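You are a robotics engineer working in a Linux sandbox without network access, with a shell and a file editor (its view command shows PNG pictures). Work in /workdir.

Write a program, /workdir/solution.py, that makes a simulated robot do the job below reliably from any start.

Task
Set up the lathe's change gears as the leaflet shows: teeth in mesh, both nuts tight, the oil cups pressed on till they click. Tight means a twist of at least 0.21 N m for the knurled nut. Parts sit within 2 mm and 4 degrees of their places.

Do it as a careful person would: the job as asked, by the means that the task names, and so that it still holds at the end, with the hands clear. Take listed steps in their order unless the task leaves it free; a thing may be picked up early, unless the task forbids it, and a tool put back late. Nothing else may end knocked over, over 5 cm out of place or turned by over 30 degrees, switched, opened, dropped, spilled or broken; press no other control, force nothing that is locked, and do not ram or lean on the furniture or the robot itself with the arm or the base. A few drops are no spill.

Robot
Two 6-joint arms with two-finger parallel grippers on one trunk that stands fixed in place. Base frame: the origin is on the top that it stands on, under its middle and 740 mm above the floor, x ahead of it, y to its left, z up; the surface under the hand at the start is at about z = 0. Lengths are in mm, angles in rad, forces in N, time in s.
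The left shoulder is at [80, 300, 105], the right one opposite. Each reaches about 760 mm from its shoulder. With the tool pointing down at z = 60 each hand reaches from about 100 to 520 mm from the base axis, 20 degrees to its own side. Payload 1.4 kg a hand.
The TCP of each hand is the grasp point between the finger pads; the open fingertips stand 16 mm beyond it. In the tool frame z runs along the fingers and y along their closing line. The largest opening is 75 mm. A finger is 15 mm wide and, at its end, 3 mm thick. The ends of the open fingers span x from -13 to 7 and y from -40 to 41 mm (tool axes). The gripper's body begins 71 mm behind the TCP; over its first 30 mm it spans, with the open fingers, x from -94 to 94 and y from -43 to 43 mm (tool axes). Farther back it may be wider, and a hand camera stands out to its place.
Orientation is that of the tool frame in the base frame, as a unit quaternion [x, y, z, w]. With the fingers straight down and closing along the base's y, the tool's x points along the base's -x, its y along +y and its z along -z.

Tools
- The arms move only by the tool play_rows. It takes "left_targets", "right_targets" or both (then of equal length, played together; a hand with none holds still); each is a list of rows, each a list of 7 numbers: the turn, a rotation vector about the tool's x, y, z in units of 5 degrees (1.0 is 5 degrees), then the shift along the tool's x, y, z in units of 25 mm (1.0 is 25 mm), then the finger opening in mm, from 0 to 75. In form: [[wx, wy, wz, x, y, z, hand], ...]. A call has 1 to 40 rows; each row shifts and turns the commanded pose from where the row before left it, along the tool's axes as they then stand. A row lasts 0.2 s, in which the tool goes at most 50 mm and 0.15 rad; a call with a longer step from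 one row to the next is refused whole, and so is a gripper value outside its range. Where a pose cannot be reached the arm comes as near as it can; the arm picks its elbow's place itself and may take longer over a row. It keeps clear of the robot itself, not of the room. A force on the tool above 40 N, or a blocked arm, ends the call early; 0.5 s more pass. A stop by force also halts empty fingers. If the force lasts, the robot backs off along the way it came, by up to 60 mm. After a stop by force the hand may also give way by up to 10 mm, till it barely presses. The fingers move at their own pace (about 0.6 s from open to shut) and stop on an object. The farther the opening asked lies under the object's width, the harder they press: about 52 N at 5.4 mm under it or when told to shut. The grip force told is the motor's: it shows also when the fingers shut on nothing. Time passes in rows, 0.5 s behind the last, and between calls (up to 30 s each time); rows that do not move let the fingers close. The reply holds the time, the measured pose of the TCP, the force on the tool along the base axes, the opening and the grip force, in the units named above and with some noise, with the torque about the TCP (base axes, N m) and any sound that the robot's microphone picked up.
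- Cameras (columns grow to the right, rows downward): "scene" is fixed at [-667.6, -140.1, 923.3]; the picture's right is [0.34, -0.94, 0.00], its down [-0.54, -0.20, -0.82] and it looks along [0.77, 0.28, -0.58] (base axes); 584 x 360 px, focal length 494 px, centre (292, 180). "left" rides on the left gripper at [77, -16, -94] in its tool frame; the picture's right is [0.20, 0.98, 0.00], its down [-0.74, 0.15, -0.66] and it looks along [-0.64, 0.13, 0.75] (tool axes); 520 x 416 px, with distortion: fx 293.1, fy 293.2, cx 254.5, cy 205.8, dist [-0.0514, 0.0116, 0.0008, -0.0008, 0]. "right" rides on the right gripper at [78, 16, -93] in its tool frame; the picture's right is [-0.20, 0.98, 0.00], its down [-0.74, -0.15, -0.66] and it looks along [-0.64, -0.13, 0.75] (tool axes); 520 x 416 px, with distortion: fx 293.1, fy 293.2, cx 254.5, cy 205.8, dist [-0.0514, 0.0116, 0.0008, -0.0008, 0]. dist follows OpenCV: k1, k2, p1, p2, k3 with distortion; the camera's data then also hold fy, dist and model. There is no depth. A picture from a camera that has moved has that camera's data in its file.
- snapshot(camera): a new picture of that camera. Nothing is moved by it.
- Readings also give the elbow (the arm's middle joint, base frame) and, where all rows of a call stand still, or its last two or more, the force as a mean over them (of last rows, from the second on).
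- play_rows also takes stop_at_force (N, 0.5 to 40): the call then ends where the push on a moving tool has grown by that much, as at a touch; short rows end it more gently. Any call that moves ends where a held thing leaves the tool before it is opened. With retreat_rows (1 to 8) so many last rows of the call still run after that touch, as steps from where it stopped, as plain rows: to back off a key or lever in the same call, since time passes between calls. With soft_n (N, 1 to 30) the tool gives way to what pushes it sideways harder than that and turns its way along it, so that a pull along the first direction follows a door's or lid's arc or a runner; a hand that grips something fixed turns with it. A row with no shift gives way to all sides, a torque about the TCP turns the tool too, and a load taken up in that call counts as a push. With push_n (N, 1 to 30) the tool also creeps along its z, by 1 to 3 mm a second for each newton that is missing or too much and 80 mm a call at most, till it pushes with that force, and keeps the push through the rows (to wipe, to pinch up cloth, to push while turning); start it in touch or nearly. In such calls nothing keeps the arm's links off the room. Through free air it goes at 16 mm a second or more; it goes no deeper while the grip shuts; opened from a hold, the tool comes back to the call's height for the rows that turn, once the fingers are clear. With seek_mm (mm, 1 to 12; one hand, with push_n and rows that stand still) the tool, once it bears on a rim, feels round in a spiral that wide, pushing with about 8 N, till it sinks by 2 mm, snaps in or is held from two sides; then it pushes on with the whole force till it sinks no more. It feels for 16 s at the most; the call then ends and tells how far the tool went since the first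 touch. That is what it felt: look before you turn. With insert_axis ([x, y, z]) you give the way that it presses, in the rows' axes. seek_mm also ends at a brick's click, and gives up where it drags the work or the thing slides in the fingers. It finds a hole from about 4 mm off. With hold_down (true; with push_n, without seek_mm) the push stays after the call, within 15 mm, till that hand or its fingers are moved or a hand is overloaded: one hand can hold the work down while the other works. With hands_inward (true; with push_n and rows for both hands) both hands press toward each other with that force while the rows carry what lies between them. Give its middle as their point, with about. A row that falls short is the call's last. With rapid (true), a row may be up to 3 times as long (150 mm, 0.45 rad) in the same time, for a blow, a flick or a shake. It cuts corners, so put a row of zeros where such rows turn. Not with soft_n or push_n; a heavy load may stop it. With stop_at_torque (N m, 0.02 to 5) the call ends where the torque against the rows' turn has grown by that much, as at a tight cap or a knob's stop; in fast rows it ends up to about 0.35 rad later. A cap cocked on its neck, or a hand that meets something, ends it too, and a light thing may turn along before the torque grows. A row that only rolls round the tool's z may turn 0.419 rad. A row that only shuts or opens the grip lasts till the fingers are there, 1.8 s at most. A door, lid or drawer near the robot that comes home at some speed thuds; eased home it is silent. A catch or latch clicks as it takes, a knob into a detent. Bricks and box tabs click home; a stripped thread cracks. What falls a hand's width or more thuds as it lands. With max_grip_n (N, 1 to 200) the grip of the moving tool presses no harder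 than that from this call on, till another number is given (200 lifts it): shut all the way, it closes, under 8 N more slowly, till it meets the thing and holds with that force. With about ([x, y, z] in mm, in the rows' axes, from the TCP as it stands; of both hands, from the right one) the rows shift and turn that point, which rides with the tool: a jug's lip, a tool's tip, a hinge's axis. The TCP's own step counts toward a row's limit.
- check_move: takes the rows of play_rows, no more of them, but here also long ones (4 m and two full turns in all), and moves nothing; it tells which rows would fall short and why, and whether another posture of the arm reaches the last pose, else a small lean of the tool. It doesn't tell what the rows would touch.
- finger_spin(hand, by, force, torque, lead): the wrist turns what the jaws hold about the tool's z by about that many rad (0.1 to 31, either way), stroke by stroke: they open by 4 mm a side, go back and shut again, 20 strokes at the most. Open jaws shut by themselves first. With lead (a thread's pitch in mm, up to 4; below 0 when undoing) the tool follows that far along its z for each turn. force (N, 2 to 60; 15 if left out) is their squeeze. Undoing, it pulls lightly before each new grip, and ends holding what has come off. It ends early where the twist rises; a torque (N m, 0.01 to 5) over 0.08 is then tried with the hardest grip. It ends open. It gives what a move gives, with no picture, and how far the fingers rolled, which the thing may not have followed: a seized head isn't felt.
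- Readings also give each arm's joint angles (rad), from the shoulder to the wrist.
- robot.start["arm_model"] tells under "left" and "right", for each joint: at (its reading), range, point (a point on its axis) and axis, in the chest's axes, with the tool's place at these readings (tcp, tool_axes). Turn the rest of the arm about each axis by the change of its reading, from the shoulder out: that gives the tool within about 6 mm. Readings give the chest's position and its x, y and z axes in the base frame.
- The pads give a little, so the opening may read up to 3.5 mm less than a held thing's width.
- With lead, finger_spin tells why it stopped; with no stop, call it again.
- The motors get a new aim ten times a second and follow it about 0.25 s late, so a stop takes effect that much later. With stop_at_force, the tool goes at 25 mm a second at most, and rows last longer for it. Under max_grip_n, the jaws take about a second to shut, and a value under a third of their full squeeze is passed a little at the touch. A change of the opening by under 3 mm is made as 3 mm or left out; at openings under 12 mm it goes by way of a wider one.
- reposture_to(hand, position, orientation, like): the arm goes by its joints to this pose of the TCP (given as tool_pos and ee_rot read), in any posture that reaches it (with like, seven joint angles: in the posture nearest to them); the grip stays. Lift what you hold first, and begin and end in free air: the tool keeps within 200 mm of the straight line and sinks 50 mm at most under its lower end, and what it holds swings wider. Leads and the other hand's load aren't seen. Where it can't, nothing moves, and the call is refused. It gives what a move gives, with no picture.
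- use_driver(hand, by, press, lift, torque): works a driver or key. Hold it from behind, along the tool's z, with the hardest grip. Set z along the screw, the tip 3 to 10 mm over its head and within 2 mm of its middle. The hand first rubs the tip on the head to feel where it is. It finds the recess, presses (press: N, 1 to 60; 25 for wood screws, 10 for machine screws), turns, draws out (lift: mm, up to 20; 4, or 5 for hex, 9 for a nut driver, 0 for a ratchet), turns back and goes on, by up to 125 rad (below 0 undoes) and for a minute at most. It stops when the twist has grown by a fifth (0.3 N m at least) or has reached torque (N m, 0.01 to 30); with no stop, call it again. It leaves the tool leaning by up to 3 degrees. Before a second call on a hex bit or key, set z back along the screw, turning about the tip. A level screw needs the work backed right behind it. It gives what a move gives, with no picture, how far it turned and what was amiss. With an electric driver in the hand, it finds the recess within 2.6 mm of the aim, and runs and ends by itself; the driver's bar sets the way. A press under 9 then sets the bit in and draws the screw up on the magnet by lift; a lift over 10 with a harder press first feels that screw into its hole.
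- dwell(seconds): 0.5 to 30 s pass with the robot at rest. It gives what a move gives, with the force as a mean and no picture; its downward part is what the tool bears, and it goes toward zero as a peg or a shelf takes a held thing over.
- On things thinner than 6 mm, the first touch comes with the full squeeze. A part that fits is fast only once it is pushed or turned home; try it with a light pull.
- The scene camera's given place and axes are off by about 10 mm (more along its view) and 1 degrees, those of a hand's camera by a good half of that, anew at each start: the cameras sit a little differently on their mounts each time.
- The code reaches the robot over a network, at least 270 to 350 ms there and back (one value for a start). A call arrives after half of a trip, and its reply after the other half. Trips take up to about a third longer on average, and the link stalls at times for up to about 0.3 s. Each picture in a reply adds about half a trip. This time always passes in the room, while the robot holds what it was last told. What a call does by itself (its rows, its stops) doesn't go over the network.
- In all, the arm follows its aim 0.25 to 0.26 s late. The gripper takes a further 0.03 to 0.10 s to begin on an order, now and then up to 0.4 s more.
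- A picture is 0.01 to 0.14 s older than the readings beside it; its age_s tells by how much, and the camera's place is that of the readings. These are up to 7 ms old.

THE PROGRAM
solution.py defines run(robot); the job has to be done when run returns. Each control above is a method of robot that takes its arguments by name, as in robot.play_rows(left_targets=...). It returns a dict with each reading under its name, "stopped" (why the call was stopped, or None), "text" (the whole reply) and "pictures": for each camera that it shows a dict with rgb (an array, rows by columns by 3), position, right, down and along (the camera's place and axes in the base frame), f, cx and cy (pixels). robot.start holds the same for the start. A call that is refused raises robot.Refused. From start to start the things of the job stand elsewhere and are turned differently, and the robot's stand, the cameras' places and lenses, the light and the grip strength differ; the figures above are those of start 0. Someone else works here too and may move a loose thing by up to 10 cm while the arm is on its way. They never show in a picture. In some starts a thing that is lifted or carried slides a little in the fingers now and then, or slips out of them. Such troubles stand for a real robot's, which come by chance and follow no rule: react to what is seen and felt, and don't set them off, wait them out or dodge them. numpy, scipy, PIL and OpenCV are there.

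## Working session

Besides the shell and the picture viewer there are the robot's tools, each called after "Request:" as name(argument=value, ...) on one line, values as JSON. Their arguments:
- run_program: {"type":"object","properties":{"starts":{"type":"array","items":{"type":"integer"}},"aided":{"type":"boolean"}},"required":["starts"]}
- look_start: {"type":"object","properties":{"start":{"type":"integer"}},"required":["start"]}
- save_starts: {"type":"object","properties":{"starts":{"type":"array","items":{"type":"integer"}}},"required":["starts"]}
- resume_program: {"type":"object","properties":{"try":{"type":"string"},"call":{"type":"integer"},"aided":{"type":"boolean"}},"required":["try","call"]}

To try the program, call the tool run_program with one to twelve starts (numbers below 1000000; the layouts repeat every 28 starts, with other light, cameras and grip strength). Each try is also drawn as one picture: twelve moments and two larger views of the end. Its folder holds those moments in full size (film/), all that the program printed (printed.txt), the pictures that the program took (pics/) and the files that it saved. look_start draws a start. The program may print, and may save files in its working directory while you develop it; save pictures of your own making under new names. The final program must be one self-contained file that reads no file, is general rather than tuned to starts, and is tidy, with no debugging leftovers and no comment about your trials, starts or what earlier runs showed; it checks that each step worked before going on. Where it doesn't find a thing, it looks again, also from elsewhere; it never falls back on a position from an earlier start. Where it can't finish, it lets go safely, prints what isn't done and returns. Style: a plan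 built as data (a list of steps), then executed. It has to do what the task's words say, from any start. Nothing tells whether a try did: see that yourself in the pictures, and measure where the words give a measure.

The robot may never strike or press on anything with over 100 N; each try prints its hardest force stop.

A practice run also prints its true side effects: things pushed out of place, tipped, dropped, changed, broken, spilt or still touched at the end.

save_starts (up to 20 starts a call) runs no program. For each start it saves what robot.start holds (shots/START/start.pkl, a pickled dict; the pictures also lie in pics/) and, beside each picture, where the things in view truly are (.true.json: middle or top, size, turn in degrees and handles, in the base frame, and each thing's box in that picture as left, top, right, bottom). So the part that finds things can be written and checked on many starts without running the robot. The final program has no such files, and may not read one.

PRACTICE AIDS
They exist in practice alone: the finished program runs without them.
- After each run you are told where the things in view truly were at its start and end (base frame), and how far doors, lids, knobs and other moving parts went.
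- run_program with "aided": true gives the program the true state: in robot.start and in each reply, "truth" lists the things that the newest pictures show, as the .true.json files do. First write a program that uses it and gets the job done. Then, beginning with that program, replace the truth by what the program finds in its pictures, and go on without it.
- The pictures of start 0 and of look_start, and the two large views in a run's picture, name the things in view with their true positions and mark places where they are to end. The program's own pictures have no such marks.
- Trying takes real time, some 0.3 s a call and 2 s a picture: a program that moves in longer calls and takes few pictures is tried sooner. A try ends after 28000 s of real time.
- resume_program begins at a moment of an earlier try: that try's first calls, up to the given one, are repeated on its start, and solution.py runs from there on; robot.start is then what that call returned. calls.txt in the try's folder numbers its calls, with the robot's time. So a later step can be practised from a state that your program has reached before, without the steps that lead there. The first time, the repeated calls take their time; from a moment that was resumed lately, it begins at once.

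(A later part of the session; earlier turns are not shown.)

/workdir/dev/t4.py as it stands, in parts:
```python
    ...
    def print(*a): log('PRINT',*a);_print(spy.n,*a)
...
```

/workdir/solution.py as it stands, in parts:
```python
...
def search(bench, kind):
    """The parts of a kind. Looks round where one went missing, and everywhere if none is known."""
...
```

Request:
run_program(starts=[360,361,362,363,336,337,339,340,345,349,352,356])

```text
start 360: the program ran to its end; ended at 1254 s after 581 calls; force stops 0; side effects: none; picture: runs/057_start360/film.png
truly, at the start (base frame, mm): gear plate middle [340.0, 168.0, 53.0], turned -140.0 degrees; flanged bushing middle [560.0, 339.0, 26.0], turned 34.0 degrees; flanged bushing middle [498.0, 233.0, 26.0], turned -80.0 degrees; flanged bushing middle [329.0, 472.0, 26.0], turned -123.0 degrees; small steel gear middle [425.0, 536.0, 12.0], turned 98.0 degrees; large iron gear middle [260.0, -206.0, 14.0], turned -151.0 degrees; small brass gear middle [456.0, 386.0, 12.0], turned -177.0 degrees; large fiber gear middle [631.0, 426.0, 12.0], turned -144.0 degrees; spacer middle [256.0, -41.0, 12.0], turned 113.0 degrees; spacer middle [242.0, 248.0, 12.0], turned 2.0 degrees; tie bar middle [479.0, 115.0, 19.0], turned -135.0 degrees; thick washer middle [389.0, 28.0, 17.0], turned -129.0 degrees; thick washer middle [356.0, -21.0, 17.0], turned -130.0 degrees; knurled nut middle [148.0, 121.0, 7.0], turned 65.0 degrees; knurled nut middle [220.0, 55.0, 7.0], turned 173.0 degrees; oil cup middle [198.0, 306.0, 9.0], turned 116.0 degrees
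truly, at the end (base frame, mm): gear plate middle [341.0, 168.0, 53.0], turned -140.0 degrees; small steel gear middle [395.0, 213.0, 33.0], turned 97.0 degrees; large iron gear middle [346.0, 173.0, 35.0], turned -72.0 degrees; small brass gear middle [347.0, 173.0, 57.0], turned 103.0 degrees; large fiber gear middle [298.0, 132.0, 57.0], turned 169.0 degrees; spacer middle [395.0, 213.0, 57.0], turned 27.0 degrees; tie bar middle [346.0, 173.0, 74.0], turned -140.0 degrees; thick washer middle [298.0, 133.0, 80.0], turned -74.0 degrees; thick washer middle [395.0, 213.0, 80.0], turned -82.0 degrees; knurled nut middle [298.0, 132.0, 89.0], turned 112.0 degrees; knurled nut middle [395.0, 213.0, 89.0], turned -111.0 degrees; oil cup middle [298.0, 132.0, 106.0], turned 43.0 degrees; oil cup middle [395.0, 213.0, 106.0], turned -118.0 degrees; oil cup middle [346.0, 173.0, 92.0], turned -128.0 degrees; gear grease tin middle [269.0, -410.0, 43.0], turned -135.0 degrees; leaflet middle [575.0, -73.0, 133.0], turned -131.0 degrees
Trouble with the bushing: the bushing slid in the fingers.
All done.

start 361: the program ran to its end; ended at 1219 s after 577 calls; force stops 0; side effects: none; picture: runs/057_start361/film.png
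truly, at the start (base frame, mm): gear plate middle [370.0, 186.0, 53.0], turned -124.0 degrees; flanged bushing middle [271.0, 397.0, 26.0], turned -173.0 degrees; flanged bushing middle [384.0, 362.0, 26.0], turned -4.0 degrees; flanged bushing middle [386.0, 445.0, 26.0], turned -88.0 degrees; small steel gear middle [486.0, 496.0, 12.0], turned -42.0 degrees; large iron gear middle [191.0, 69.0, 14.0], turned -61.0 degrees; large fiber gear middle [601.0, 281.0, 12.0], turned 54.0 degrees; spacer middle [132.0, -74.0, 12.0], turned -35.0 degrees; spacer middle [164.0, -149.0, 12.0], turned 50.0 degrees; tie bar middle [479.0, 118.0, 19.0], turned -135.0 degrees; thick washer middle [391.0, 26.0, 17.0], turned -135.0 degrees; thick washer middle [351.0, -16.0, 17.0], turned -135.0 degrees; knurled nut middle [240.0, -19.0, 7.0], turned -138.0 degrees; knurled nut middle [325.0, -150.0, 7.0], turned -86.0 degrees; oil cup middle [471.0, 294.0, 9.0], turned -149.0 degrees; oil cup middle [144.0, 193.0, 9.0], turned 145.0 degrees
truly, at the end (base frame, mm): gear plate middle [370.0, 186.0, 53.0], turned -123.0 degrees; small steel gear middle [409.0, 245.0, 33.0], turned -125.0 degrees; large iron gear middle [374.0, 192.0, 35.0], turned 13.0 degrees; small brass gear middle [374.0, 192.0, 57.0], turned 10.0 degrees; large fiber gear middle [340.0, 139.0, 57.0], turned 37.0 degrees; spacer middle [409.0, 244.0, 57.0], turned -11.0 degrees; tie bar middle [374.0, 192.0, 74.0], turned -123.0 degrees; thick washer middle [408.0, 245.0, 80.0], turned -71.0 degrees; thick washer middle [339.0, 140.0, 80.0], turned -68.0 degrees; knurled nut middle [339.0, 139.0, 89.0], turned -160.0 degrees; knurled nut middle [409.0, 244.0, 88.0], turned -119.0 degrees; oil cup middle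 [374.0, 192.0, 92.0], turned -166.0 degrees; oil cup middle [339.0, 139.0, 106.0], turned 116.0 degrees; oil cup middle [409.0, 244.0, 106.0], turned 46.0 degrees; gear grease tin middle [269.0, -410.0, 43.0], turned -135.0 degrees
All done.

start 362: the program ran to its end; ended at 1221 s after 569 calls; force stops 0; side effects: none; picture: runs/057_start362/film.png
truly, at the start (base frame, mm): gear plate middle [354.0, 155.0, 53.0], turned -139.0 degrees; flanged bushing middle [468.0, 288.0, 26.0], turned -104.0 degrees; flanged bushing middle [522.0, 461.0, 26.0], turned -20.0 degrees; flanged bushing middle [515.0, 530.0, 26.0], turned -109.0 degrees; small steel gear middle [426.0, 354.0, 12.0], turned 132.0 degrees; large iron gear middle [223.0, 3.0, 14.0], turned -148.0 degrees; small brass gear middle [544.0, 379.0, 12.0], turned 51.0 degrees; large fiber gear middle [704.0, 298.0, 12.0], turned 18.0 degrees; spacer middle [140.0, 97.0, 12.0], turned 160.0 degrees; spacer middle [289.0, -81.0, 12.0], turned 169.0 degrees; tie bar middle [479.0, 115.0, 19.0], turned -135.0 degrees; thick washer middle [391.0, 26.0, 17.0], turned -135.0 degrees; thick washer middle [351.0, -14.0, 17.0], turned -135.0 degrees; knurled nut middle [257.0, 315.0, 7.0], turned 110.0 degrees; knurled nut middle [230.0, -152.0, 7.0], turned 49.0 degrees; oil cup middle [349.0, 416.0, 9.0], turned -69.0 degrees
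truly, at the end (base frame, mm): gear plate middle [354.0, 155.0, 53.0], turned -139.0 degrees; small steel gear middle [408.0, 201.0, 33.0], turned 94.0 degrees; large iron gear middle [360.0, 159.0, 35.0], turned -100.0 degrees; small brass gear middle [360.0, 159.0, 57.0], turned 84.0 degrees; large fiber gear middle [312.0, 119.0, 57.0], turned -13.0 degrees; spacer middle [408.0, 201.0, 57.0], turned -155.0 degrees; tie bar middle [360.0, 160.0, 74.0], turned -140.0 degrees; thick washer middle [408.0, 201.0, 80.0], turned -78.0 degrees; thick washer middle [312.0, 119.0, 80.0], turned -73.0 degrees; knurled nut middle [408.0, 201.0, 89.0], turned 114.0 degrees; knurled nut middle [312.0, 118.0, 89.0], turned 90.0 degrees; oil cup middle [408.0, 201.0, 106.0], turned -107.0 degrees; oil cup middle [360.0, 160.0, 92.0], turned 93.0 degrees; oil cup middle [312.0, 118.0, 106.0], turned -52.0 degrees; gear grease tin middle [269.0, -410.0, 43.0], turned -135.0 degrees
Trouble with the spacer: stopped in row 3 (left hand): the held thing left the tool; the commanded pose is now the measured one.
All done.

start 363: the program ran to its end; ended at 1230 s after 564 calls; force stops 0; side effects: none; picture: runs/057_start363/film.png
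truly, at the start (base frame, mm): gear plate middle [379.0, 174.0, 53.0], turned -137.0 degrees; flanged bushing middle [345.0, 465.0, 26.0], turned 66.0 degrees; flanged bushing middle [441.0, 497.0, 26.0], turned -171.0 degrees; flanged bushing middle [673.0, 390.0, 26.0], turned -43.0 degrees; small steel gear middle [257.0, 279.0, 12.0], turned 150.0 degrees; large iron gear middle [244.0, -30.0, 14.0], turned 28.0 degrees; small brass gear middle [233.0, 365.0, 12.0], turned -91.0 degrees; large fiber gear middle [560.0, 266.0, 12.0], turned 82.0 degrees; spacer middle [144.0, 39.0, 12.0], turned -119.0 degrees; spacer middle [193.0, 104.0, 12.0], turned 91.0 degrees; tie bar middle [478.0, 109.0, 19.0], turned -132.0 degrees; knurled nut middle [313.0, 346.0, 7.0], turned 67.0 degrees; knurled nut middle [171.0, 173.0, 7.0], turned 45.0 degrees; oil cup middle [360.0, 312.0, 9.0], turned 85.0 degrees; oil cup middle [609.0, 438.0, 9.0], turned 106.0 degrees; oil cup middle [322.0, 246.0, 9.0], turned -156.0 degrees
truly, at the end (base frame, mm): gear plate middle [379.0, 174.0, 53.0], turned -137.0 degrees; small steel gear middle [431.0, 222.0, 33.0], turned 84.0 degrees; large iron gear middle [384.0, 179.0, 35.0], turned 100.0 degrees; small brass gear middle [384.0, 179.0, 57.0], turned -75.0 degrees; large fiber gear middle [338.0, 136.0, 57.0], turned 56.0 degrees; spacer middle [430.0, 222.0, 57.0], turned 95.0 degrees; tie bar middle [384.0, 179.0, 74.0], turned -137.0 degrees; thick washer middle [338.0, 136.0, 80.0], turned -89.0 degrees; thick washer middle [430.0, 222.0, 80.0], turned -84.0 degrees; knurled nut middle [430.0, 222.0, 89.0], turned -23.0 degrees; knurled nut middle [338.0, 136.0, 89.0], turned -4.0 degrees; oil cup middle [384.0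, 179.0, 92.0], turned 62.0 degrees; oil cup middle [338.0, 136.0, 106.0], turned 62.0 degrees; oil cup middle [430.0, 222.0, 106.0], turned -157.0 degrees; gear grease tin middle [269.0, -410.0, 43.0], turned -135.0 degrees
Trouble with the oil cup: the oil cup slid in the fingers.
All done.

start 336: the program ran to its end; ended at 1242 s after 601 calls; force stops 0; side effects: none; picture: runs/057_start336/film.png
truly, at the start (base frame, mm): gear plate middle [372.0, 169.0, 53.0], turned -139.0 degrees; flanged bushing middle [396.0, 496.0, 26.0], turned 142.0 degrees; flanged bushing middle [504.0, 295.0, 26.0], turned -13.0 degrees; flanged bushing middle [290.0, 361.0, 26.0], turned -36.0 degrees; small steel gear middle [564.0, 524.0, 12.0], turned 2.0 degrees; large iron gear middle [183.0, 79.0, 14.0], turned -131.0 degrees; small brass gear middle [540.0, 370.0, 12.0], turned -89.0 degrees; large fiber gear middle [603.0, 272.0, 12.0], turned 40.0 degrees; spacer middle [267.0, 21.0, 12.0], turned -115.0 degrees; spacer middle [371.0, -162.0, 12.0], turned -135.0 degrees; tie bar middle [479.0, 115.0, 19.0], turned -135.0 degrees; knurled nut middle [252.0, 247.0, 7.0], turned 160.0 degrees; knurled nut middle [352.0, -98.0, 7.0], turned -96.0 degrees; oil cup middle [124.0, 187.0, 9.0], turned 123.0 degrees; oil cup middle [587.0, 444.0, 9.0], turned -89.0 degrees; oil cup middle [339.0, 336.0, 9.0], turned -6.0 degrees
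truly, at the end (base frame, mm): gear plate middle [372.0, 169.0, 53.0], turned -139.0 degrees; small steel gear middle [426.0, 215.0, 33.0], turned -43.0 degrees; large iron gear middle [379.0, 174.0, 35.0], turned -91.0 degrees; small brass gear middle [378.0, 174.0, 57.0], turned -91.0 degrees; large fiber gear middle [330.0, 133.0, 57.0], turned 6.0 degrees; spacer middle [330.0, 133.0, 33.0], turned -94.0 degrees; spacer middle [426.0, 215.0, 57.0], turned -92.0 degrees; tie bar middle [378.0, 174.0, 74.0], turned -139.0 degrees; thick washer middle [426.0, 215.0, 80.0], turned -95.0 degrees; thick washer middle [330.0, 133.0, 80.0], turned -94.0 degrees; knurled nut middle [330.0, 133.0, 89.0], turned 37.0 degrees; knurled nut middle [426.0, 215.0, 89.0], turned 25.0 degrees; oil cup middle [330.0, 133.0, 106.0], turned 119.0 degrees; oil cup middle [426.0, 215.0, 106.0], turned -99.0 degrees; oil cup middle [378.0, 174.0, 92.0], turned -35.0 degrees; gear grease tin middle [269.0, -410.0, 43.0], turned -135.0 degrees
Trouble with the steel gear: stopped in row 3 (left hand): the held thing left the tool; the commanded pose is now the measured one.
Trouble with the steel gear: the steel gear slid in the fingers.
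All done.

start 337: the program ran to its end; ended at 1256 s after 574 calls; force stops 0; side effects: none; picture: runs/057_start337/film.png
truly, at the start (base frame, mm): gear plate middle [373.0, 145.0, 53.0], turned -136.0 degrees; flanged bushing middle [698.0, 240.0, 26.0], turned 18.0 degrees; flanged bushing middle [488.0, 394.0, 26.0], turned 90.0 degrees; flanged bushing middle [332.0, 235.0, 26.0], turned -139.0 degrees; small steel gear middle [380.0, 431.0, 12.0], turned -176.0 degrees; large iron gear middle [218.0, 14.0, 14.0], turned -133.0 degrees; small brass gear middle [524.0, 455.0, 12.0], turned -97.0 degrees; large fiber gear middle [576.0, 257.0, 12.0], turned 66.0 degrees; spacer middle [160.0, -152.0, 12.0], turned -51.0 degrees; spacer middle [268.0, -72.0, 12.0], turned 105.0 degrees; tie bar middle [479.0, 115.0, 19.0], turned -135.0 degrees; thick washer middle [391.0, 26.0, 17.0], turned -135.0 degrees; thick washer middle [350.0, -11.0, 17.0], turned -127.0 degrees; knurled nut middle [268.0, 287.0, 7.0], turned -116.0 degrees; knurled nut middle [116.0, 201.0, 7.0], turned 177.0 degrees; oil cup middle [433.0, 311.0, 9.0], turned 85.0 degrees
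truly, at the end (base frame, mm): gear plate middle [373.0, 145.0, 53.0], turned -136.0 degrees; small steel gear middle [424.0, 193.0, 33.0], turned 124.0 degrees; large iron gear middle [379.0, 150.0, 35.0], turned -80.0 degrees; small brass gear middle [378.0, 150.0, 57.0], turned -80.0 degrees; large fiber gear middle [333.0, 106.0, 57.0], turned 38.0 degrees; spacer middle [424.0, 193.0, 57.0], turned -6.0 degrees; tie bar middle [378.0, 150.0, 74.0], turned -136.0 degrees; thick washer middle [333.0, 107.0, 80.0], turned -83.0 degrees; thick washer middle [423.0, 193.0, 80.0], turned -63.0 degrees; knurled nut middle [424.0, 193.0, 89.0], turned 155.0 degrees; knurled nut middle [333.0, 106.0, 89.0], turned -29.0 degrees; oil cup middle [333.0, 106.0, 106.0], turned 47.0 degrees; oil cup middle [378.0, 150.0, 92.0], turned -15.0 degrees; oil cup middle [424.0, 193.0, 106.0], turned -167.0 degrees; gear grease tin middle [269.0, -410.0, 43.0], turned -135.0 degrees; leaflet middle [573.0, -63.0, 133.0], turned -142.0 degrees
All done.

start 339: the program ran to its end; ended at 1254 s after 588 calls; force stops 0; side effects: none; picture: runs/057_start339/film.png
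truly, at the start (base frame, mm): gear plate middle [380.0, 175.0, 53.0], turned -135.0 degrees; flanged bushing middle [378.0, 408.0, 26.0], turned 42.0 degrees; flanged bushing middle [526.0, 417.0, 26.0], turned -130.0 degrees; flanged bushing middle [298.0, 230.0, 26.0], turned 29.0 degrees; small steel gear middle [624.0, 449.0, 12.0], turned -45.0 degrees; large iron gear middle [182.0, 25.0, 14.0], turned -112.0 degrees; small brass gear middle [517.0, 257.0, 12.0], turned -55.0 degrees; large fiber gear middle [665.0, 320.0, 12.0], turned 64.0 degrees; spacer middle [262.0, -33.0, 12.0], turned 14.0 degrees; spacer middle [226.0, -189.0, 12.0], turned 4.0 degrees; tie bar middle [475.0, 115.0, 19.0], turned -137.0 degrees; thick washer middle [351.0, -14.0, 17.0], turned -135.0 degrees; knurled nut middle [222.0, 281.0, 7.0], turned 67.0 degrees; knurled nut middle [231.0, -83.0, 7.0], turned 156.0 degrees; oil cup middle [490.0, 538.0, 9.0], turned 161.0 degrees; oil cup middle [200.0, 224.0, 9.0], turned 12.0 degrees
truly, at the end (base frame, mm): gear plate middle [380.0, 175.0, 53.0], turned -135.0 degrees; small steel gear middle [431.0, 225.0, 33.0], turned -69.0 degrees; large iron gear middle [386.0, 180.0, 35.0], turned -61.0 degrees; small brass gear middle [385.0, 181.0, 57.0], turned -66.0 degrees; large fiber gear middle [341.0, 135.0, 57.0], turned 35.0 degrees; spacer middle [341.0, 136.0, 33.0], turned 38.0 degrees; spacer middle [430.0, 225.0, 57.0], turned 90.0 degrees; tie bar middle [386.0, 180.0, 74.0], turned -135.0 degrees; thick washer middle [341.0, 136.0, 80.0], turned -75.0 degrees; thick washer middle [430.0, 225.0, 80.0], turned -86.0 degrees; knurled nut middle [341.0, 136.0, 89.0], turned -39.0 degrees; knurled nut middle [430.0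, 225.0, 89.0], turned 146.0 degrees; oil cup middle [430.0, 225.0, 106.0], turned 120.0 degrees; oil cup middle [386.0, 180.0, 92.0], turned -13.0 degrees; oil cup middle [341.0, 136.0, 106.0], turned -75.0 degrees; gear grease tin middle [269.0, -410.0, 43.0], turned -135.0 degrees
Trouble with the fiber gear: stopped in row 3 (left hand): the held thing left the tool; the commanded pose is now the measured one.
All done.

start 340: the program ran to its end; ended at 1264 s after 584 calls; force stops 0; side effects: none; picture: runs/057_start340/film.png
truly, at the start (base frame, mm): gear plate middle [299.0, 173.0, 53.0], turned -137.0 degrees; flanged bushing middle [150.0, 190.0, 26.0], turned 26.0 degrees; flanged bushing middle [460.0, 477.0, 26.0], turned 80.0 degrees; flanged bushing middle [333.0, 372.0, 26.0], turned -146.0 degrees; small steel gear middle [400.0, 314.0, 12.0], turned -114.0 degrees; large iron gear middle [188.0, 22.0, 14.0], turned -137.0 degrees; small brass gear middle [539.0, 509.0, 12.0], turned 122.0 degrees; large fiber gear middle [535.0, 211.0, 12.0], turned 141.0 degrees; spacer middle [183.0, -115.0, 12.0], turned -103.0 degrees; spacer middle [-6.0, -105.0, 12.0], turned -102.0 degrees; tie bar middle [409.0, 115.0, 19.0], turned -135.0 degrees; thick washer middle [320.0, 26.0, 17.0], turned -135.0 degrees; knurled nut middle [188.0, 235.0, 7.0], turned 15.0 degrees; knurled nut middle [77.0, 140.0, 7.0], turned -38.0 degrees; oil cup middle [310.0, 323.0, 9.0], turned -109.0 degrees; oil cup middle [258.0, 319.0, 9.0], turned 66.0 degrees
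truly, at the end (base frame, mm): gear plate middle [300.0, 173.0, 53.0], turned -137.0 degrees; small steel gear middle [351.0, 221.0, 33.0], turned -154.0 degrees; large iron gear middle [306.0, 178.0, 35.0], turned -81.0 degrees; small brass gear middle [306.0, 178.0, 57.0], turned 101.0 degrees; large fiber gear middle [260.0, 135.0, 57.0], turned 111.0 degrees; spacer middle [351.0, 221.0, 57.0], turned -91.0 degrees; tie bar middle [305.0, 178.0, 74.0], turned -137.0 degrees; thick washer middle [351.0, 221.0, 80.0], turned -71.0 degrees; thick washer middle [259.0, 135.0, 80.0], turned -83.0 degrees; knurled nut middle [351.0, 221.0, 89.0], turned 31.0 degrees; knurled nut middle [259.0, 135.0, 89.0], turned 3.0 degrees; oil cup middle [305.0, 178.0, 92.0], turned -140.0 degrees; oil cup middle [259.0, 135.0, 106.0], turned 3.0 degrees; oil cup middle [351.0, 221.0, 106.0], turned -73.0 degrees; gear grease tin middle [198.0, -410.0, 43.0], turned -135.0 degrees; leaflet middle [503.0, -70.0, 133.0], turned -139.0 degrees
Trouble with the spacer: stopped in row 3 (left hand): the held thing left the tool; the commanded pose is now the measured one.
All done.

start 345: the program ran to its end; ended at 1399 s after 648 calls; force stops 0; side effects: none; picture: runs/057_start345/film.png
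truly, at the start (base frame, mm): gear plate middle [402.0, -187.0, 53.0], turned -44.0 degrees; flanged bushing middle [165.0, -75.0, 26.0], turned -136.0 degrees; flanged bushing middle [168.0, 2.0, 26.0], turned 84.0 degrees; flanged bushing middle [88.0, 38.0, 26.0], turned -131.0 degrees; small steel gear middle [362.0, -333.0, 12.0], turned -122.0 degrees; large iron gear middle [558.0, -309.0, 14.0], turned -42.0 degrees; small brass gear middle [236.0, -31.0, 12.0], turned 17.0 degrees; large fiber gear middle [323.0, 59.0, 12.0], turned -51.0 degrees; spacer middle [588.0, -403.0, 12.0], turned 130.0 degrees; spacer middle [441.0, -406.0, 12.0], turned -107.0 degrees; tie bar middle [451.0, -97.0, 19.0], turned -43.0 degrees; thick washer middle [541.0, -175.0, 17.0], turned -45.0 degrees; thick washer middle [580.0, -215.0, 17.0], turned -45.0 degrees; knurled nut middle [522.0, -424.0, 7.0], turned 151.0 degrees; knurled nut middle [600.0, -548.0, 7.0], turned 58.0 degrees; oil cup middle [320.0, -396.0, 9.0], turned -37.0 degrees
truly, at the end (base frame, mm): gear plate middle [402.0, -186.0, 53.0], turned -44.0 degrees; flanged bushing middle [442.0, -225.0, 44.0], turned 91.0 degrees; small steel gear middle [351.0, -138.0, 33.0], turned -85.0 degrees; large iron gear middle [397.0, -181.0, 35.0], turned -20.0 degrees; small brass gear middle [397.0, -181.0, 57.0], turned -15.0 degrees; large fiber gear middle [442.0, -225.0, 57.0], turned -90.0 degrees; spacer middle [443.0, -225.0, 33.0], turned 152.0 degrees; spacer middle [351.0, -138.0, 57.0], turned -61.0 degrees; tie bar middle [396.0, -181.0, 74.0], turned -44.0 degrees; thick washer middle [351.0, -138.0, 80.0], turned -135.0 degrees; thick washer middle [442.0, -225.0, 80.0], turned -96.0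 degrees; knurled nut middle [351.0, -138.0, 89.0], turned -140.0 degrees; knurled nut middle [442.0, -225.0, 89.0], turned 111.0 degrees; oil cup middle [351.0, -138.0, 106.0], turned 12.0 degrees; oil cup middle [442.0, -225.0, 106.0], turned 70.0 degrees; oil cup middle [397.0, -181.0, 92.0], turned -89.0 degrees
Trouble with the bushing: stopped in row 5 (right hand): the held thing left the tool; the commanded pose is now the measured one.
All done.

start 349: the program ran to its end; ended at 1285 s after 591 calls; force stops 0; side effects: none; picture: runs/057_start349/film.png
truly, at the start (base frame, mm): gear plate middle [336.0, -126.0, 53.0], turned -47.0 degrees; flanged bushing middle [26.0, 101.0, 26.0], turned -80.0 degrees; flanged bushing middle [214.0, -197.0, 26.0], turned 121.0 degrees; flanged bushing middle [154.0, 183.0, 26.0], turned -26.0 degrees; small steel gear middle [186.0, -128.0, 12.0], turned -131.0 degrees; large iron gear middle [567.0, -246.0, 14.0], turned 31.0 degrees; small brass gear middle [101.0, -87.0, 12.0], turned 61.0 degrees; large fiber gear middle [191.0, 18.0, 12.0], turned -63.0 degrees; spacer middle [447.0, -234.0, 12.0], turned -126.0 degrees; spacer middle [485.0, -416.0, 12.0], turned -11.0 degrees; tie bar middle [380.0, -16.0, 19.0], turned -45.0 degrees; thick washer middle [469.0, -104.0, 17.0], turned -45.0 degrees; thick washer middle [506.0, -152.0, 17.0], turned -48.0 degrees; knurled nut middle [236.0, -299.0, 7.0], turned 18.0 degrees; oil cup middle [97.0, 75.0, 9.0], turned -180.0 degrees; oil cup middle [433.0, -329.0, 9.0], turned 66.0 degrees
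truly, at the end (base frame, mm): gear plate middle [336.0, -126.0, 53.0], turned -47.0 degrees; flanged bushing middle [375.0, -166.0, 44.0], turned -34.0 degrees; flanged bushing middle [288.0, -75.0, 44.0], turned 117.0 degrees; flanged bushing middle [331.0, -120.0, 44.0], turned -54.0 degrees; small steel gear middle [288.0, -75.0, 33.0], turned -168.0 degrees; large iron gear middle [331.0, -120.0, 35.0], turned 79.0 degrees; small brass gear middle [331.0, -120.0, 57.0], turned 84.0 degrees; large fiber gear middle [375.0, -166.0, 57.0], turned -108.0 degrees; spacer middle [375.0, -166.0, 33.0], turned -113.0 degrees; spacer middle [288.0, -75.0, 57.0], turned 19.0 degrees; tie bar middle [331.0, -120.0, 74.0], turned -47.0 degrees; thick washer middle [374.0, -166.0, 80.0], turned -117.0 degrees; thick washer middle [287.0, -75.0, 80.0], turned 10.0 degrees; knurled nut middle [375.0, -166.0, 89.0], turned -16.0 degrees; knurled nut middle [288.0, -75.0, 89.0], turned -48.0 degrees; oil cup middle [375.0, -166.0, 106.0], turned 119.0 degrees
Trouble with the steel gear: the steel gear sticks 31 mm above its seat.
All done.

start 352: the program ran to its end; ended at 1296 s after 600 calls; force stops 0; side effects: none; picture: runs/057_start352/film.png
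truly, at the start (base frame, mm): gear plate middle [255.0, 38.0, 53.0], turned -131.0 degrees; flanged bushing middle [362.0, 223.0, 26.0], turned -173.0 degrees; flanged bushing middle [549.0, 238.0, 26.0], turned 81.0 degrees; small steel gear middle [287.0, 278.0, 12.0], turned 116.0 degrees; large iron gear middle [-40.0, -158.0, 14.0], turned 27.0 degrees; small brass gear middle [509.0, 287.0, 12.0], turned 116.0 degrees; large fiber gear middle [459.0, 143.0, 12.0], turned 138.0 degrees; spacer middle [13.0, -85.0, 12.0], turned -155.0 degrees; spacer middle [89.0, -123.0, 12.0], turned 101.0 degrees; tie bar middle [331.0, -24.0, 19.0], turned -138.0 degrees; thick washer middle [252.0, -122.0, 17.0], turned -135.0 degrees; thick washer middle [205.0, -150.0, 17.0], turned -135.0 degrees; knurled nut middle [104.0, 30.0, 7.0], turned 66.0 degrees; knurled nut middle [121.0, 153.0, 7.0], turned -132.0 degrees; oil cup middle [201.0, 141.0, 9.0], turned -104.0 degrees; oil cup middle [47.0, 88.0, 9.0], turned 114.0 degrees
truly, at the end (base frame, mm): gear plate middle [256.0, 38.0, 53.0], turned -131.0 degrees; small steel gear middle [302.0, 92.0, 33.0], turned 131.0 degrees; large iron gear middle [260.0, 44.0, 35.0], turned 24.0 degrees; small brass gear middle [261.0, 44.0, 57.0], turned 19.0 degrees; large fiber gear middle [220.0, -4.0, 57.0], turned 97.0 degrees; spacer middle [302.0, 91.0, 57.0], turned -172.0 degrees; tie bar middle [260.0, 44.0, 74.0], turned -131.0 degrees; thick washer middle [301.0, 92.0, 80.0], turned -78.0 degrees; thick washer middle [219.0, -3.0, 80.0], turned 164.0 degrees; knurled nut middle [219.0, -4.0, 89.0], turned -164.0 degrees; knurled nut middle [302.0, 91.0, 89.0], turned -96.0 degrees; oil cup middle [219.0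, -4.0, 106.0], turned -100.0 degrees; oil cup middle [302.0, 91.0, 106.0], turned -159.0 degrees; oil cup middle [260.0, 44.0, 92.0], turned 57.0 degrees; gear grease tin middle [127.0, -552.0, 43.0], turned -135.0 degrees; leaflet middle [490.0, -137.0, 133.0], turned -129.0 degrees
Trouble with the bushing: stopped in row 11 (left hand): the held thing left the tool; the commanded pose is now the measured one.
Trouble with the spacer: stopped in row 3 (left hand): the held thing left the tool; the commanded pose is now the measured one.
All done.

start 356: the program ran to its end; ended at 1230 s after 564 calls; force stops 0; side effects: none; picture: runs/057_start356/film.png
truly, at the start (base frame, mm): gear plate middle [260.0, 318.0, 53.0], turned 136.0 degrees; flanged bushing middle [429.0, 519.0, 26.0], turned 11.0 degrees; flanged bushing middle [534.0, 376.0, 26.0], turned -36.0 degrees; flanged bushing middle [433.0, 371.0, 26.0], turned -155.0 degrees; small steel gear middle [473.0, 294.0, 12.0], turned -178.0 degrees; large iron gear middle [235.0, 135.0, 14.0], turned 58.0 degrees; small brass gear middle [632.0, 385.0, 12.0], turned 43.0 degrees; large fiber gear middle [592.0, 233.0, 12.0], turned 39.0 degrees; spacer middle [104.0, 25.0, 12.0], turned 171.0 degrees; tie bar middle [444.0, 79.0, 19.0], turned -135.0 degrees; thick washer middle [348.0, -6.0, 17.0], turned -138.0 degrees; thick washer middle [315.0, -49.0, 17.0], turned -135.0 degrees; knurled nut middle [230.0, -49.0, 7.0], turned 101.0 degrees; knurled nut middle [363.0, 158.0, 7.0], turned 57.0 degrees; oil cup middle [395.0, 342.0, 9.0], turned -136.0 degrees; oil cup middle [146.0, 195.0, 9.0], turned -61.0 degrees
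truly, at the end (base frame, mm): gear plate middle [260.0, 318.0, 53.0], turned 136.0 degrees; small steel gear middle [312.0, 269.0, 33.0], turned 130.0 degrees; large iron gear middle [266.0, 312.0, 35.0], turned 130.0 degrees; small brass gear middle [266.0, 312.0, 57.0], turned 135.0 degrees; large fiber gear middle [220.0, 356.0, 57.0], turned 104.0 degrees; spacer middle [220.0, 356.0, 33.0], turned -123.0 degrees; spacer middle [312.0, 269.0, 57.0], turned -174.0 degrees; tie bar middle [266.0, 312.0, 74.0], turned 136.0 degrees; thick washer middle [311.0, 269.0, 80.0], turned -99.0 degrees; thick washer middle [220.0, 356.0, 80.0], turned -97.0 degrees; knurled nut middle [220.0, 356.0, 89.0], turned 140.0 degrees; knurled nut middle [311.0, 269.0, 89.0], turned 30.0 degrees; oil cup middle [311.0, 269.0, 106.0], turned -150.0 degrees; oil cup middle [220.0, 356.0, 106.0], turned 60.0 degrees; oil cup middle [266.0, 312.0, 92.0], turned -31.0 degrees; gear grease tin middle [233.0, -445.0, 43.0], turned -135.0 degrees
Trouble with the knurled nut: the knurled nut slid in the fingers.
All done.
```

```bash
cd /workdir; ls runs/057_start349 runs/057_start349/film; ls runs/057_start349/pics | tail -6; tail -5 runs/057_start349/calls.txt | cut -c1-250
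cat > exp/t_twist.py <<'E'
import re,sys,glob,numpy as np
for d in sorted(sum((glob.glob(f'/workdir/runs/{r}_start*') for r in sys.argv[1:]),[])):
    out=[];cur=None
    for l in open(d+'/log.txt'):
        if '=====' in l:
            if cur: out.append(cur)
            cur=dict(free=[],last=None) if 'nut' in l else None;buf=[]
        elif cur is not None:
            m=re.search(r"'max_grip_n': (25|35|50)\}.* tz (\S+)",l)
            if m: buf.append(float(m.group(2)))
            if 'tighten ->' in l:
                if 'False' in l: cur['free']+=buf
                elif buf: cur['last']=buf[-1]
                buf=[]
    print(d[-8:],' | '.join(f"free {np.median(c['free']):.2f} max {max(c['free']):.2f} final {c['last']:.2f}" for c in out))
E
python exp/t_twist.py 056
```

```text
runs/057_start349:
calls.txt
film
film.png
pics
printed.txt
solution.py

runs/057_start349/film:
00_0s.png
01_35s.png
02_89s.png
03_152s.png
04_216s.png
05_304s.png
06_419s.png
07_576s.png
08_751s.png
09_934s.png
10_1100s.png
11_1285s.png
630_right.json
630_right.png
635_right.json
635_right.png
646_right.json
646_right.png
587 1278.8 s play_rows
588 1280.1 s play_rows
589 1280.4 s snapshot
590 1282.1 s play_rows
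591 1284.8 s play_rows
start310 free 0.04 max 0.18 final 0.52 | free 0.05 max 0.09 final 0.48
start313 free 0.06 max 0.12 final 0.49 | free 0.06 max 0.10 final 0.47
start314 free 0.06 max 0.12 final 0.50 | free 0.07 max 0.09 final 0.52
start315 free 0.07 max 0.10 final 0.43 | free 0.06 max 0.19 final 0.59
start318 free 0.06 max 0.09 final 0.43 | free 0.06 max 0.12 final 0.43
start319 free 0.04 max 0.11 final 0.48 | free 0.07 max 0.12 final 0.47
start320 free 0.07 max 0.12 final 0.46 | free 0.08 max 0.14 final 0.45
start325 free 0.05 max 0.09 final 0.44 | free 0.05 max 0.12 final 0.57
start327 free 0.06 max 0.11 final 0.47 | free 0.06 max 0.10 final 0.48
start329 free 0.04 max 0.19 final 0.44 | free 0.06 max 0.11 final 0.44
start330 free 0.04 max 0.08 final 0.46 | free 0.05 max 0.09 final 0.52
start331 free 0.06 max 0.09 final 0.52 | free 0.05 max 0.11 final 0.48
```

```bash
cd /workdir && python - <<'E'
import glob,cv2,numpy as np
ims=[]
for d in sorted(glob.glob('runs/057_start*')):
    p=sorted(glob.glob(d+'/pics/*.png'),key=lambda s:int(s.split('/')[-1].split('_')[0]))[-1]
    im=cv2.imread(p)[10:330,60:460].copy();cv2.putText(im,d[-3:],(5,20),0,.7,(0,255,255),2);ims.append(im)
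cv2.imwrite('view/end057.png',np.vstack([np.hstack(ims[i:i+4]) for i in (0,4,8)]))
E
```

```text
(no output)
```

View /workdir/view/end057.png

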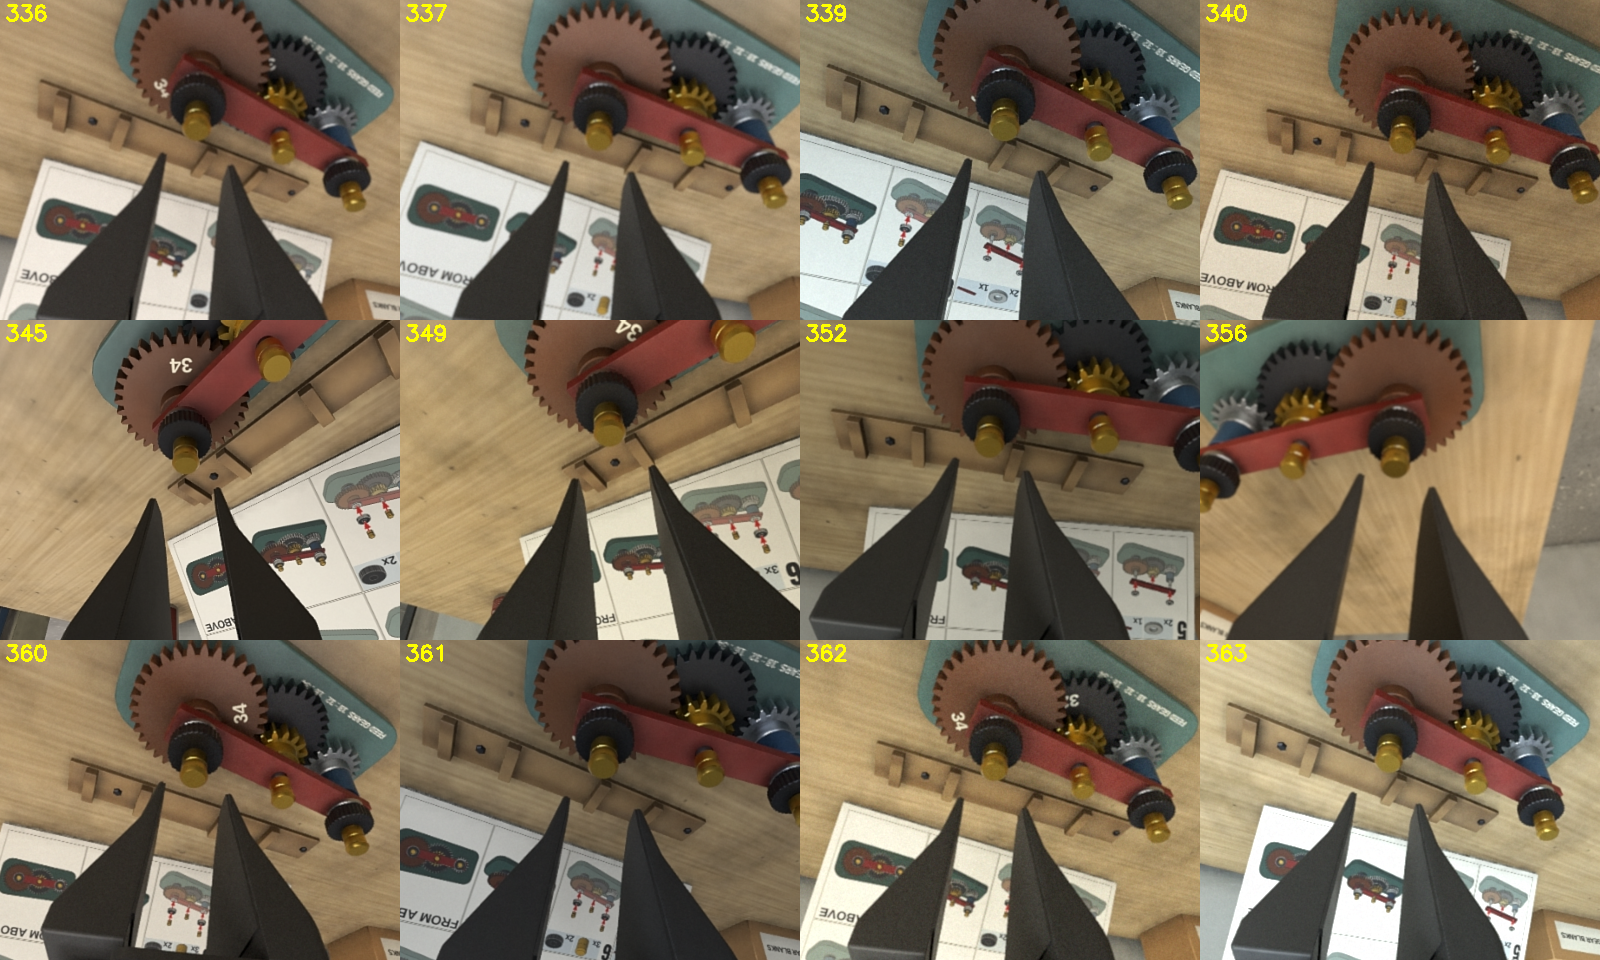

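View /workdir/runs/057_start349/film.png

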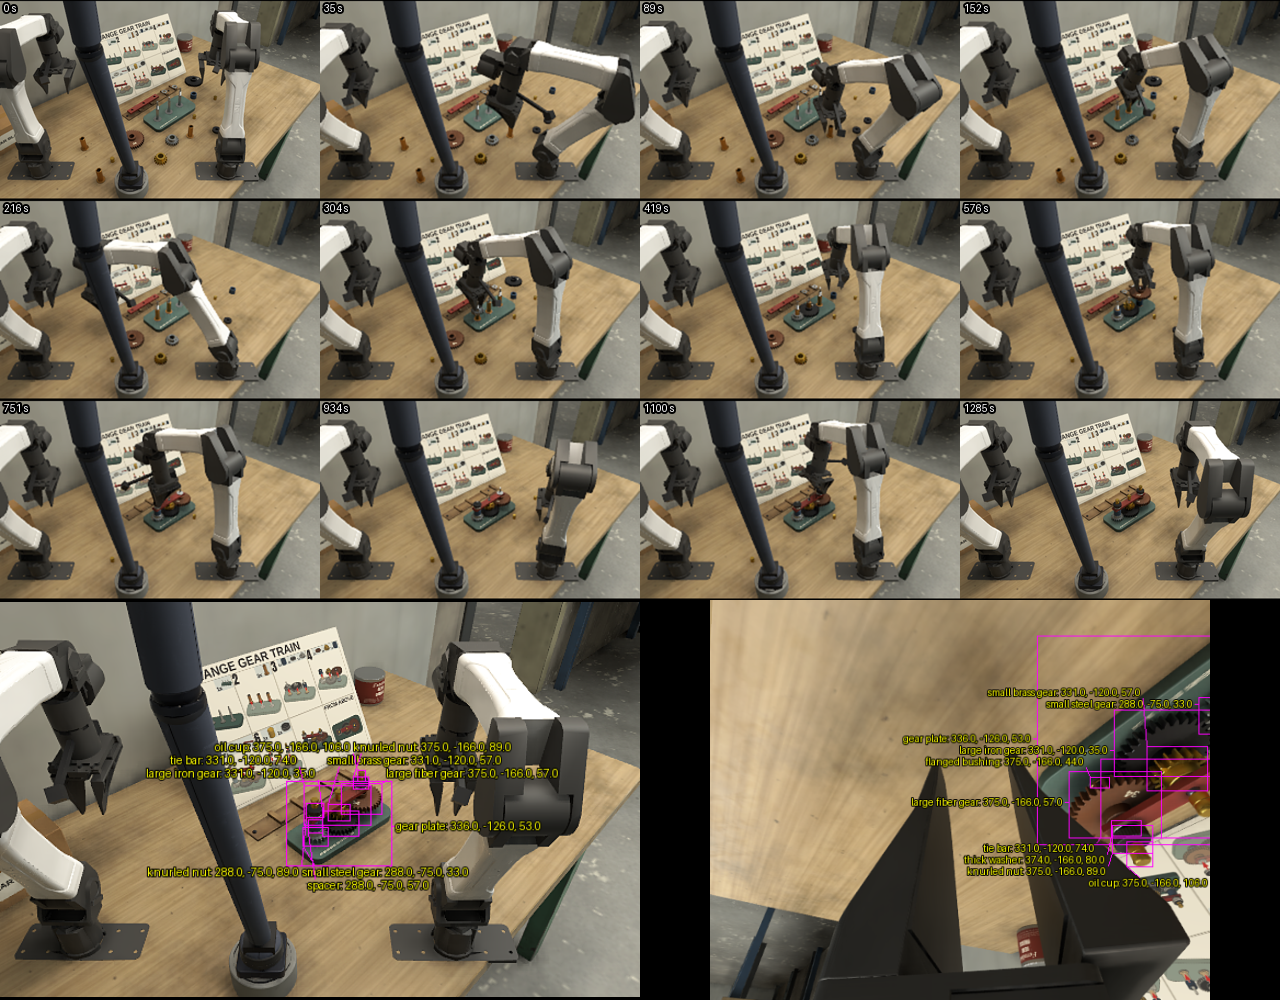

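```bash
cd /workdir && python - <<'E'
import glob,cv2,numpy as np
d='runs/057_start349'
im=cv2.imread(d+'/film/11_1285s.png');h,w=im.shape[:2]
a=cv2.resize(im[int(h*.38):int(h*.70),int(w*.42):int(w*.64)],(520,416),interpolation=cv2.INTER_CUBIC)
P=sorted(glob.glob(d+'/pics/*.png'),key=lambda s:int(s.split('/')[-1].split('_')[0]))
cv2.imwrite('view/r.png',np.hstack([a,cv2.imread(P[-4])]))
E
cmp solution.py bak/solution_057.py && echo same
```

```text
same
```

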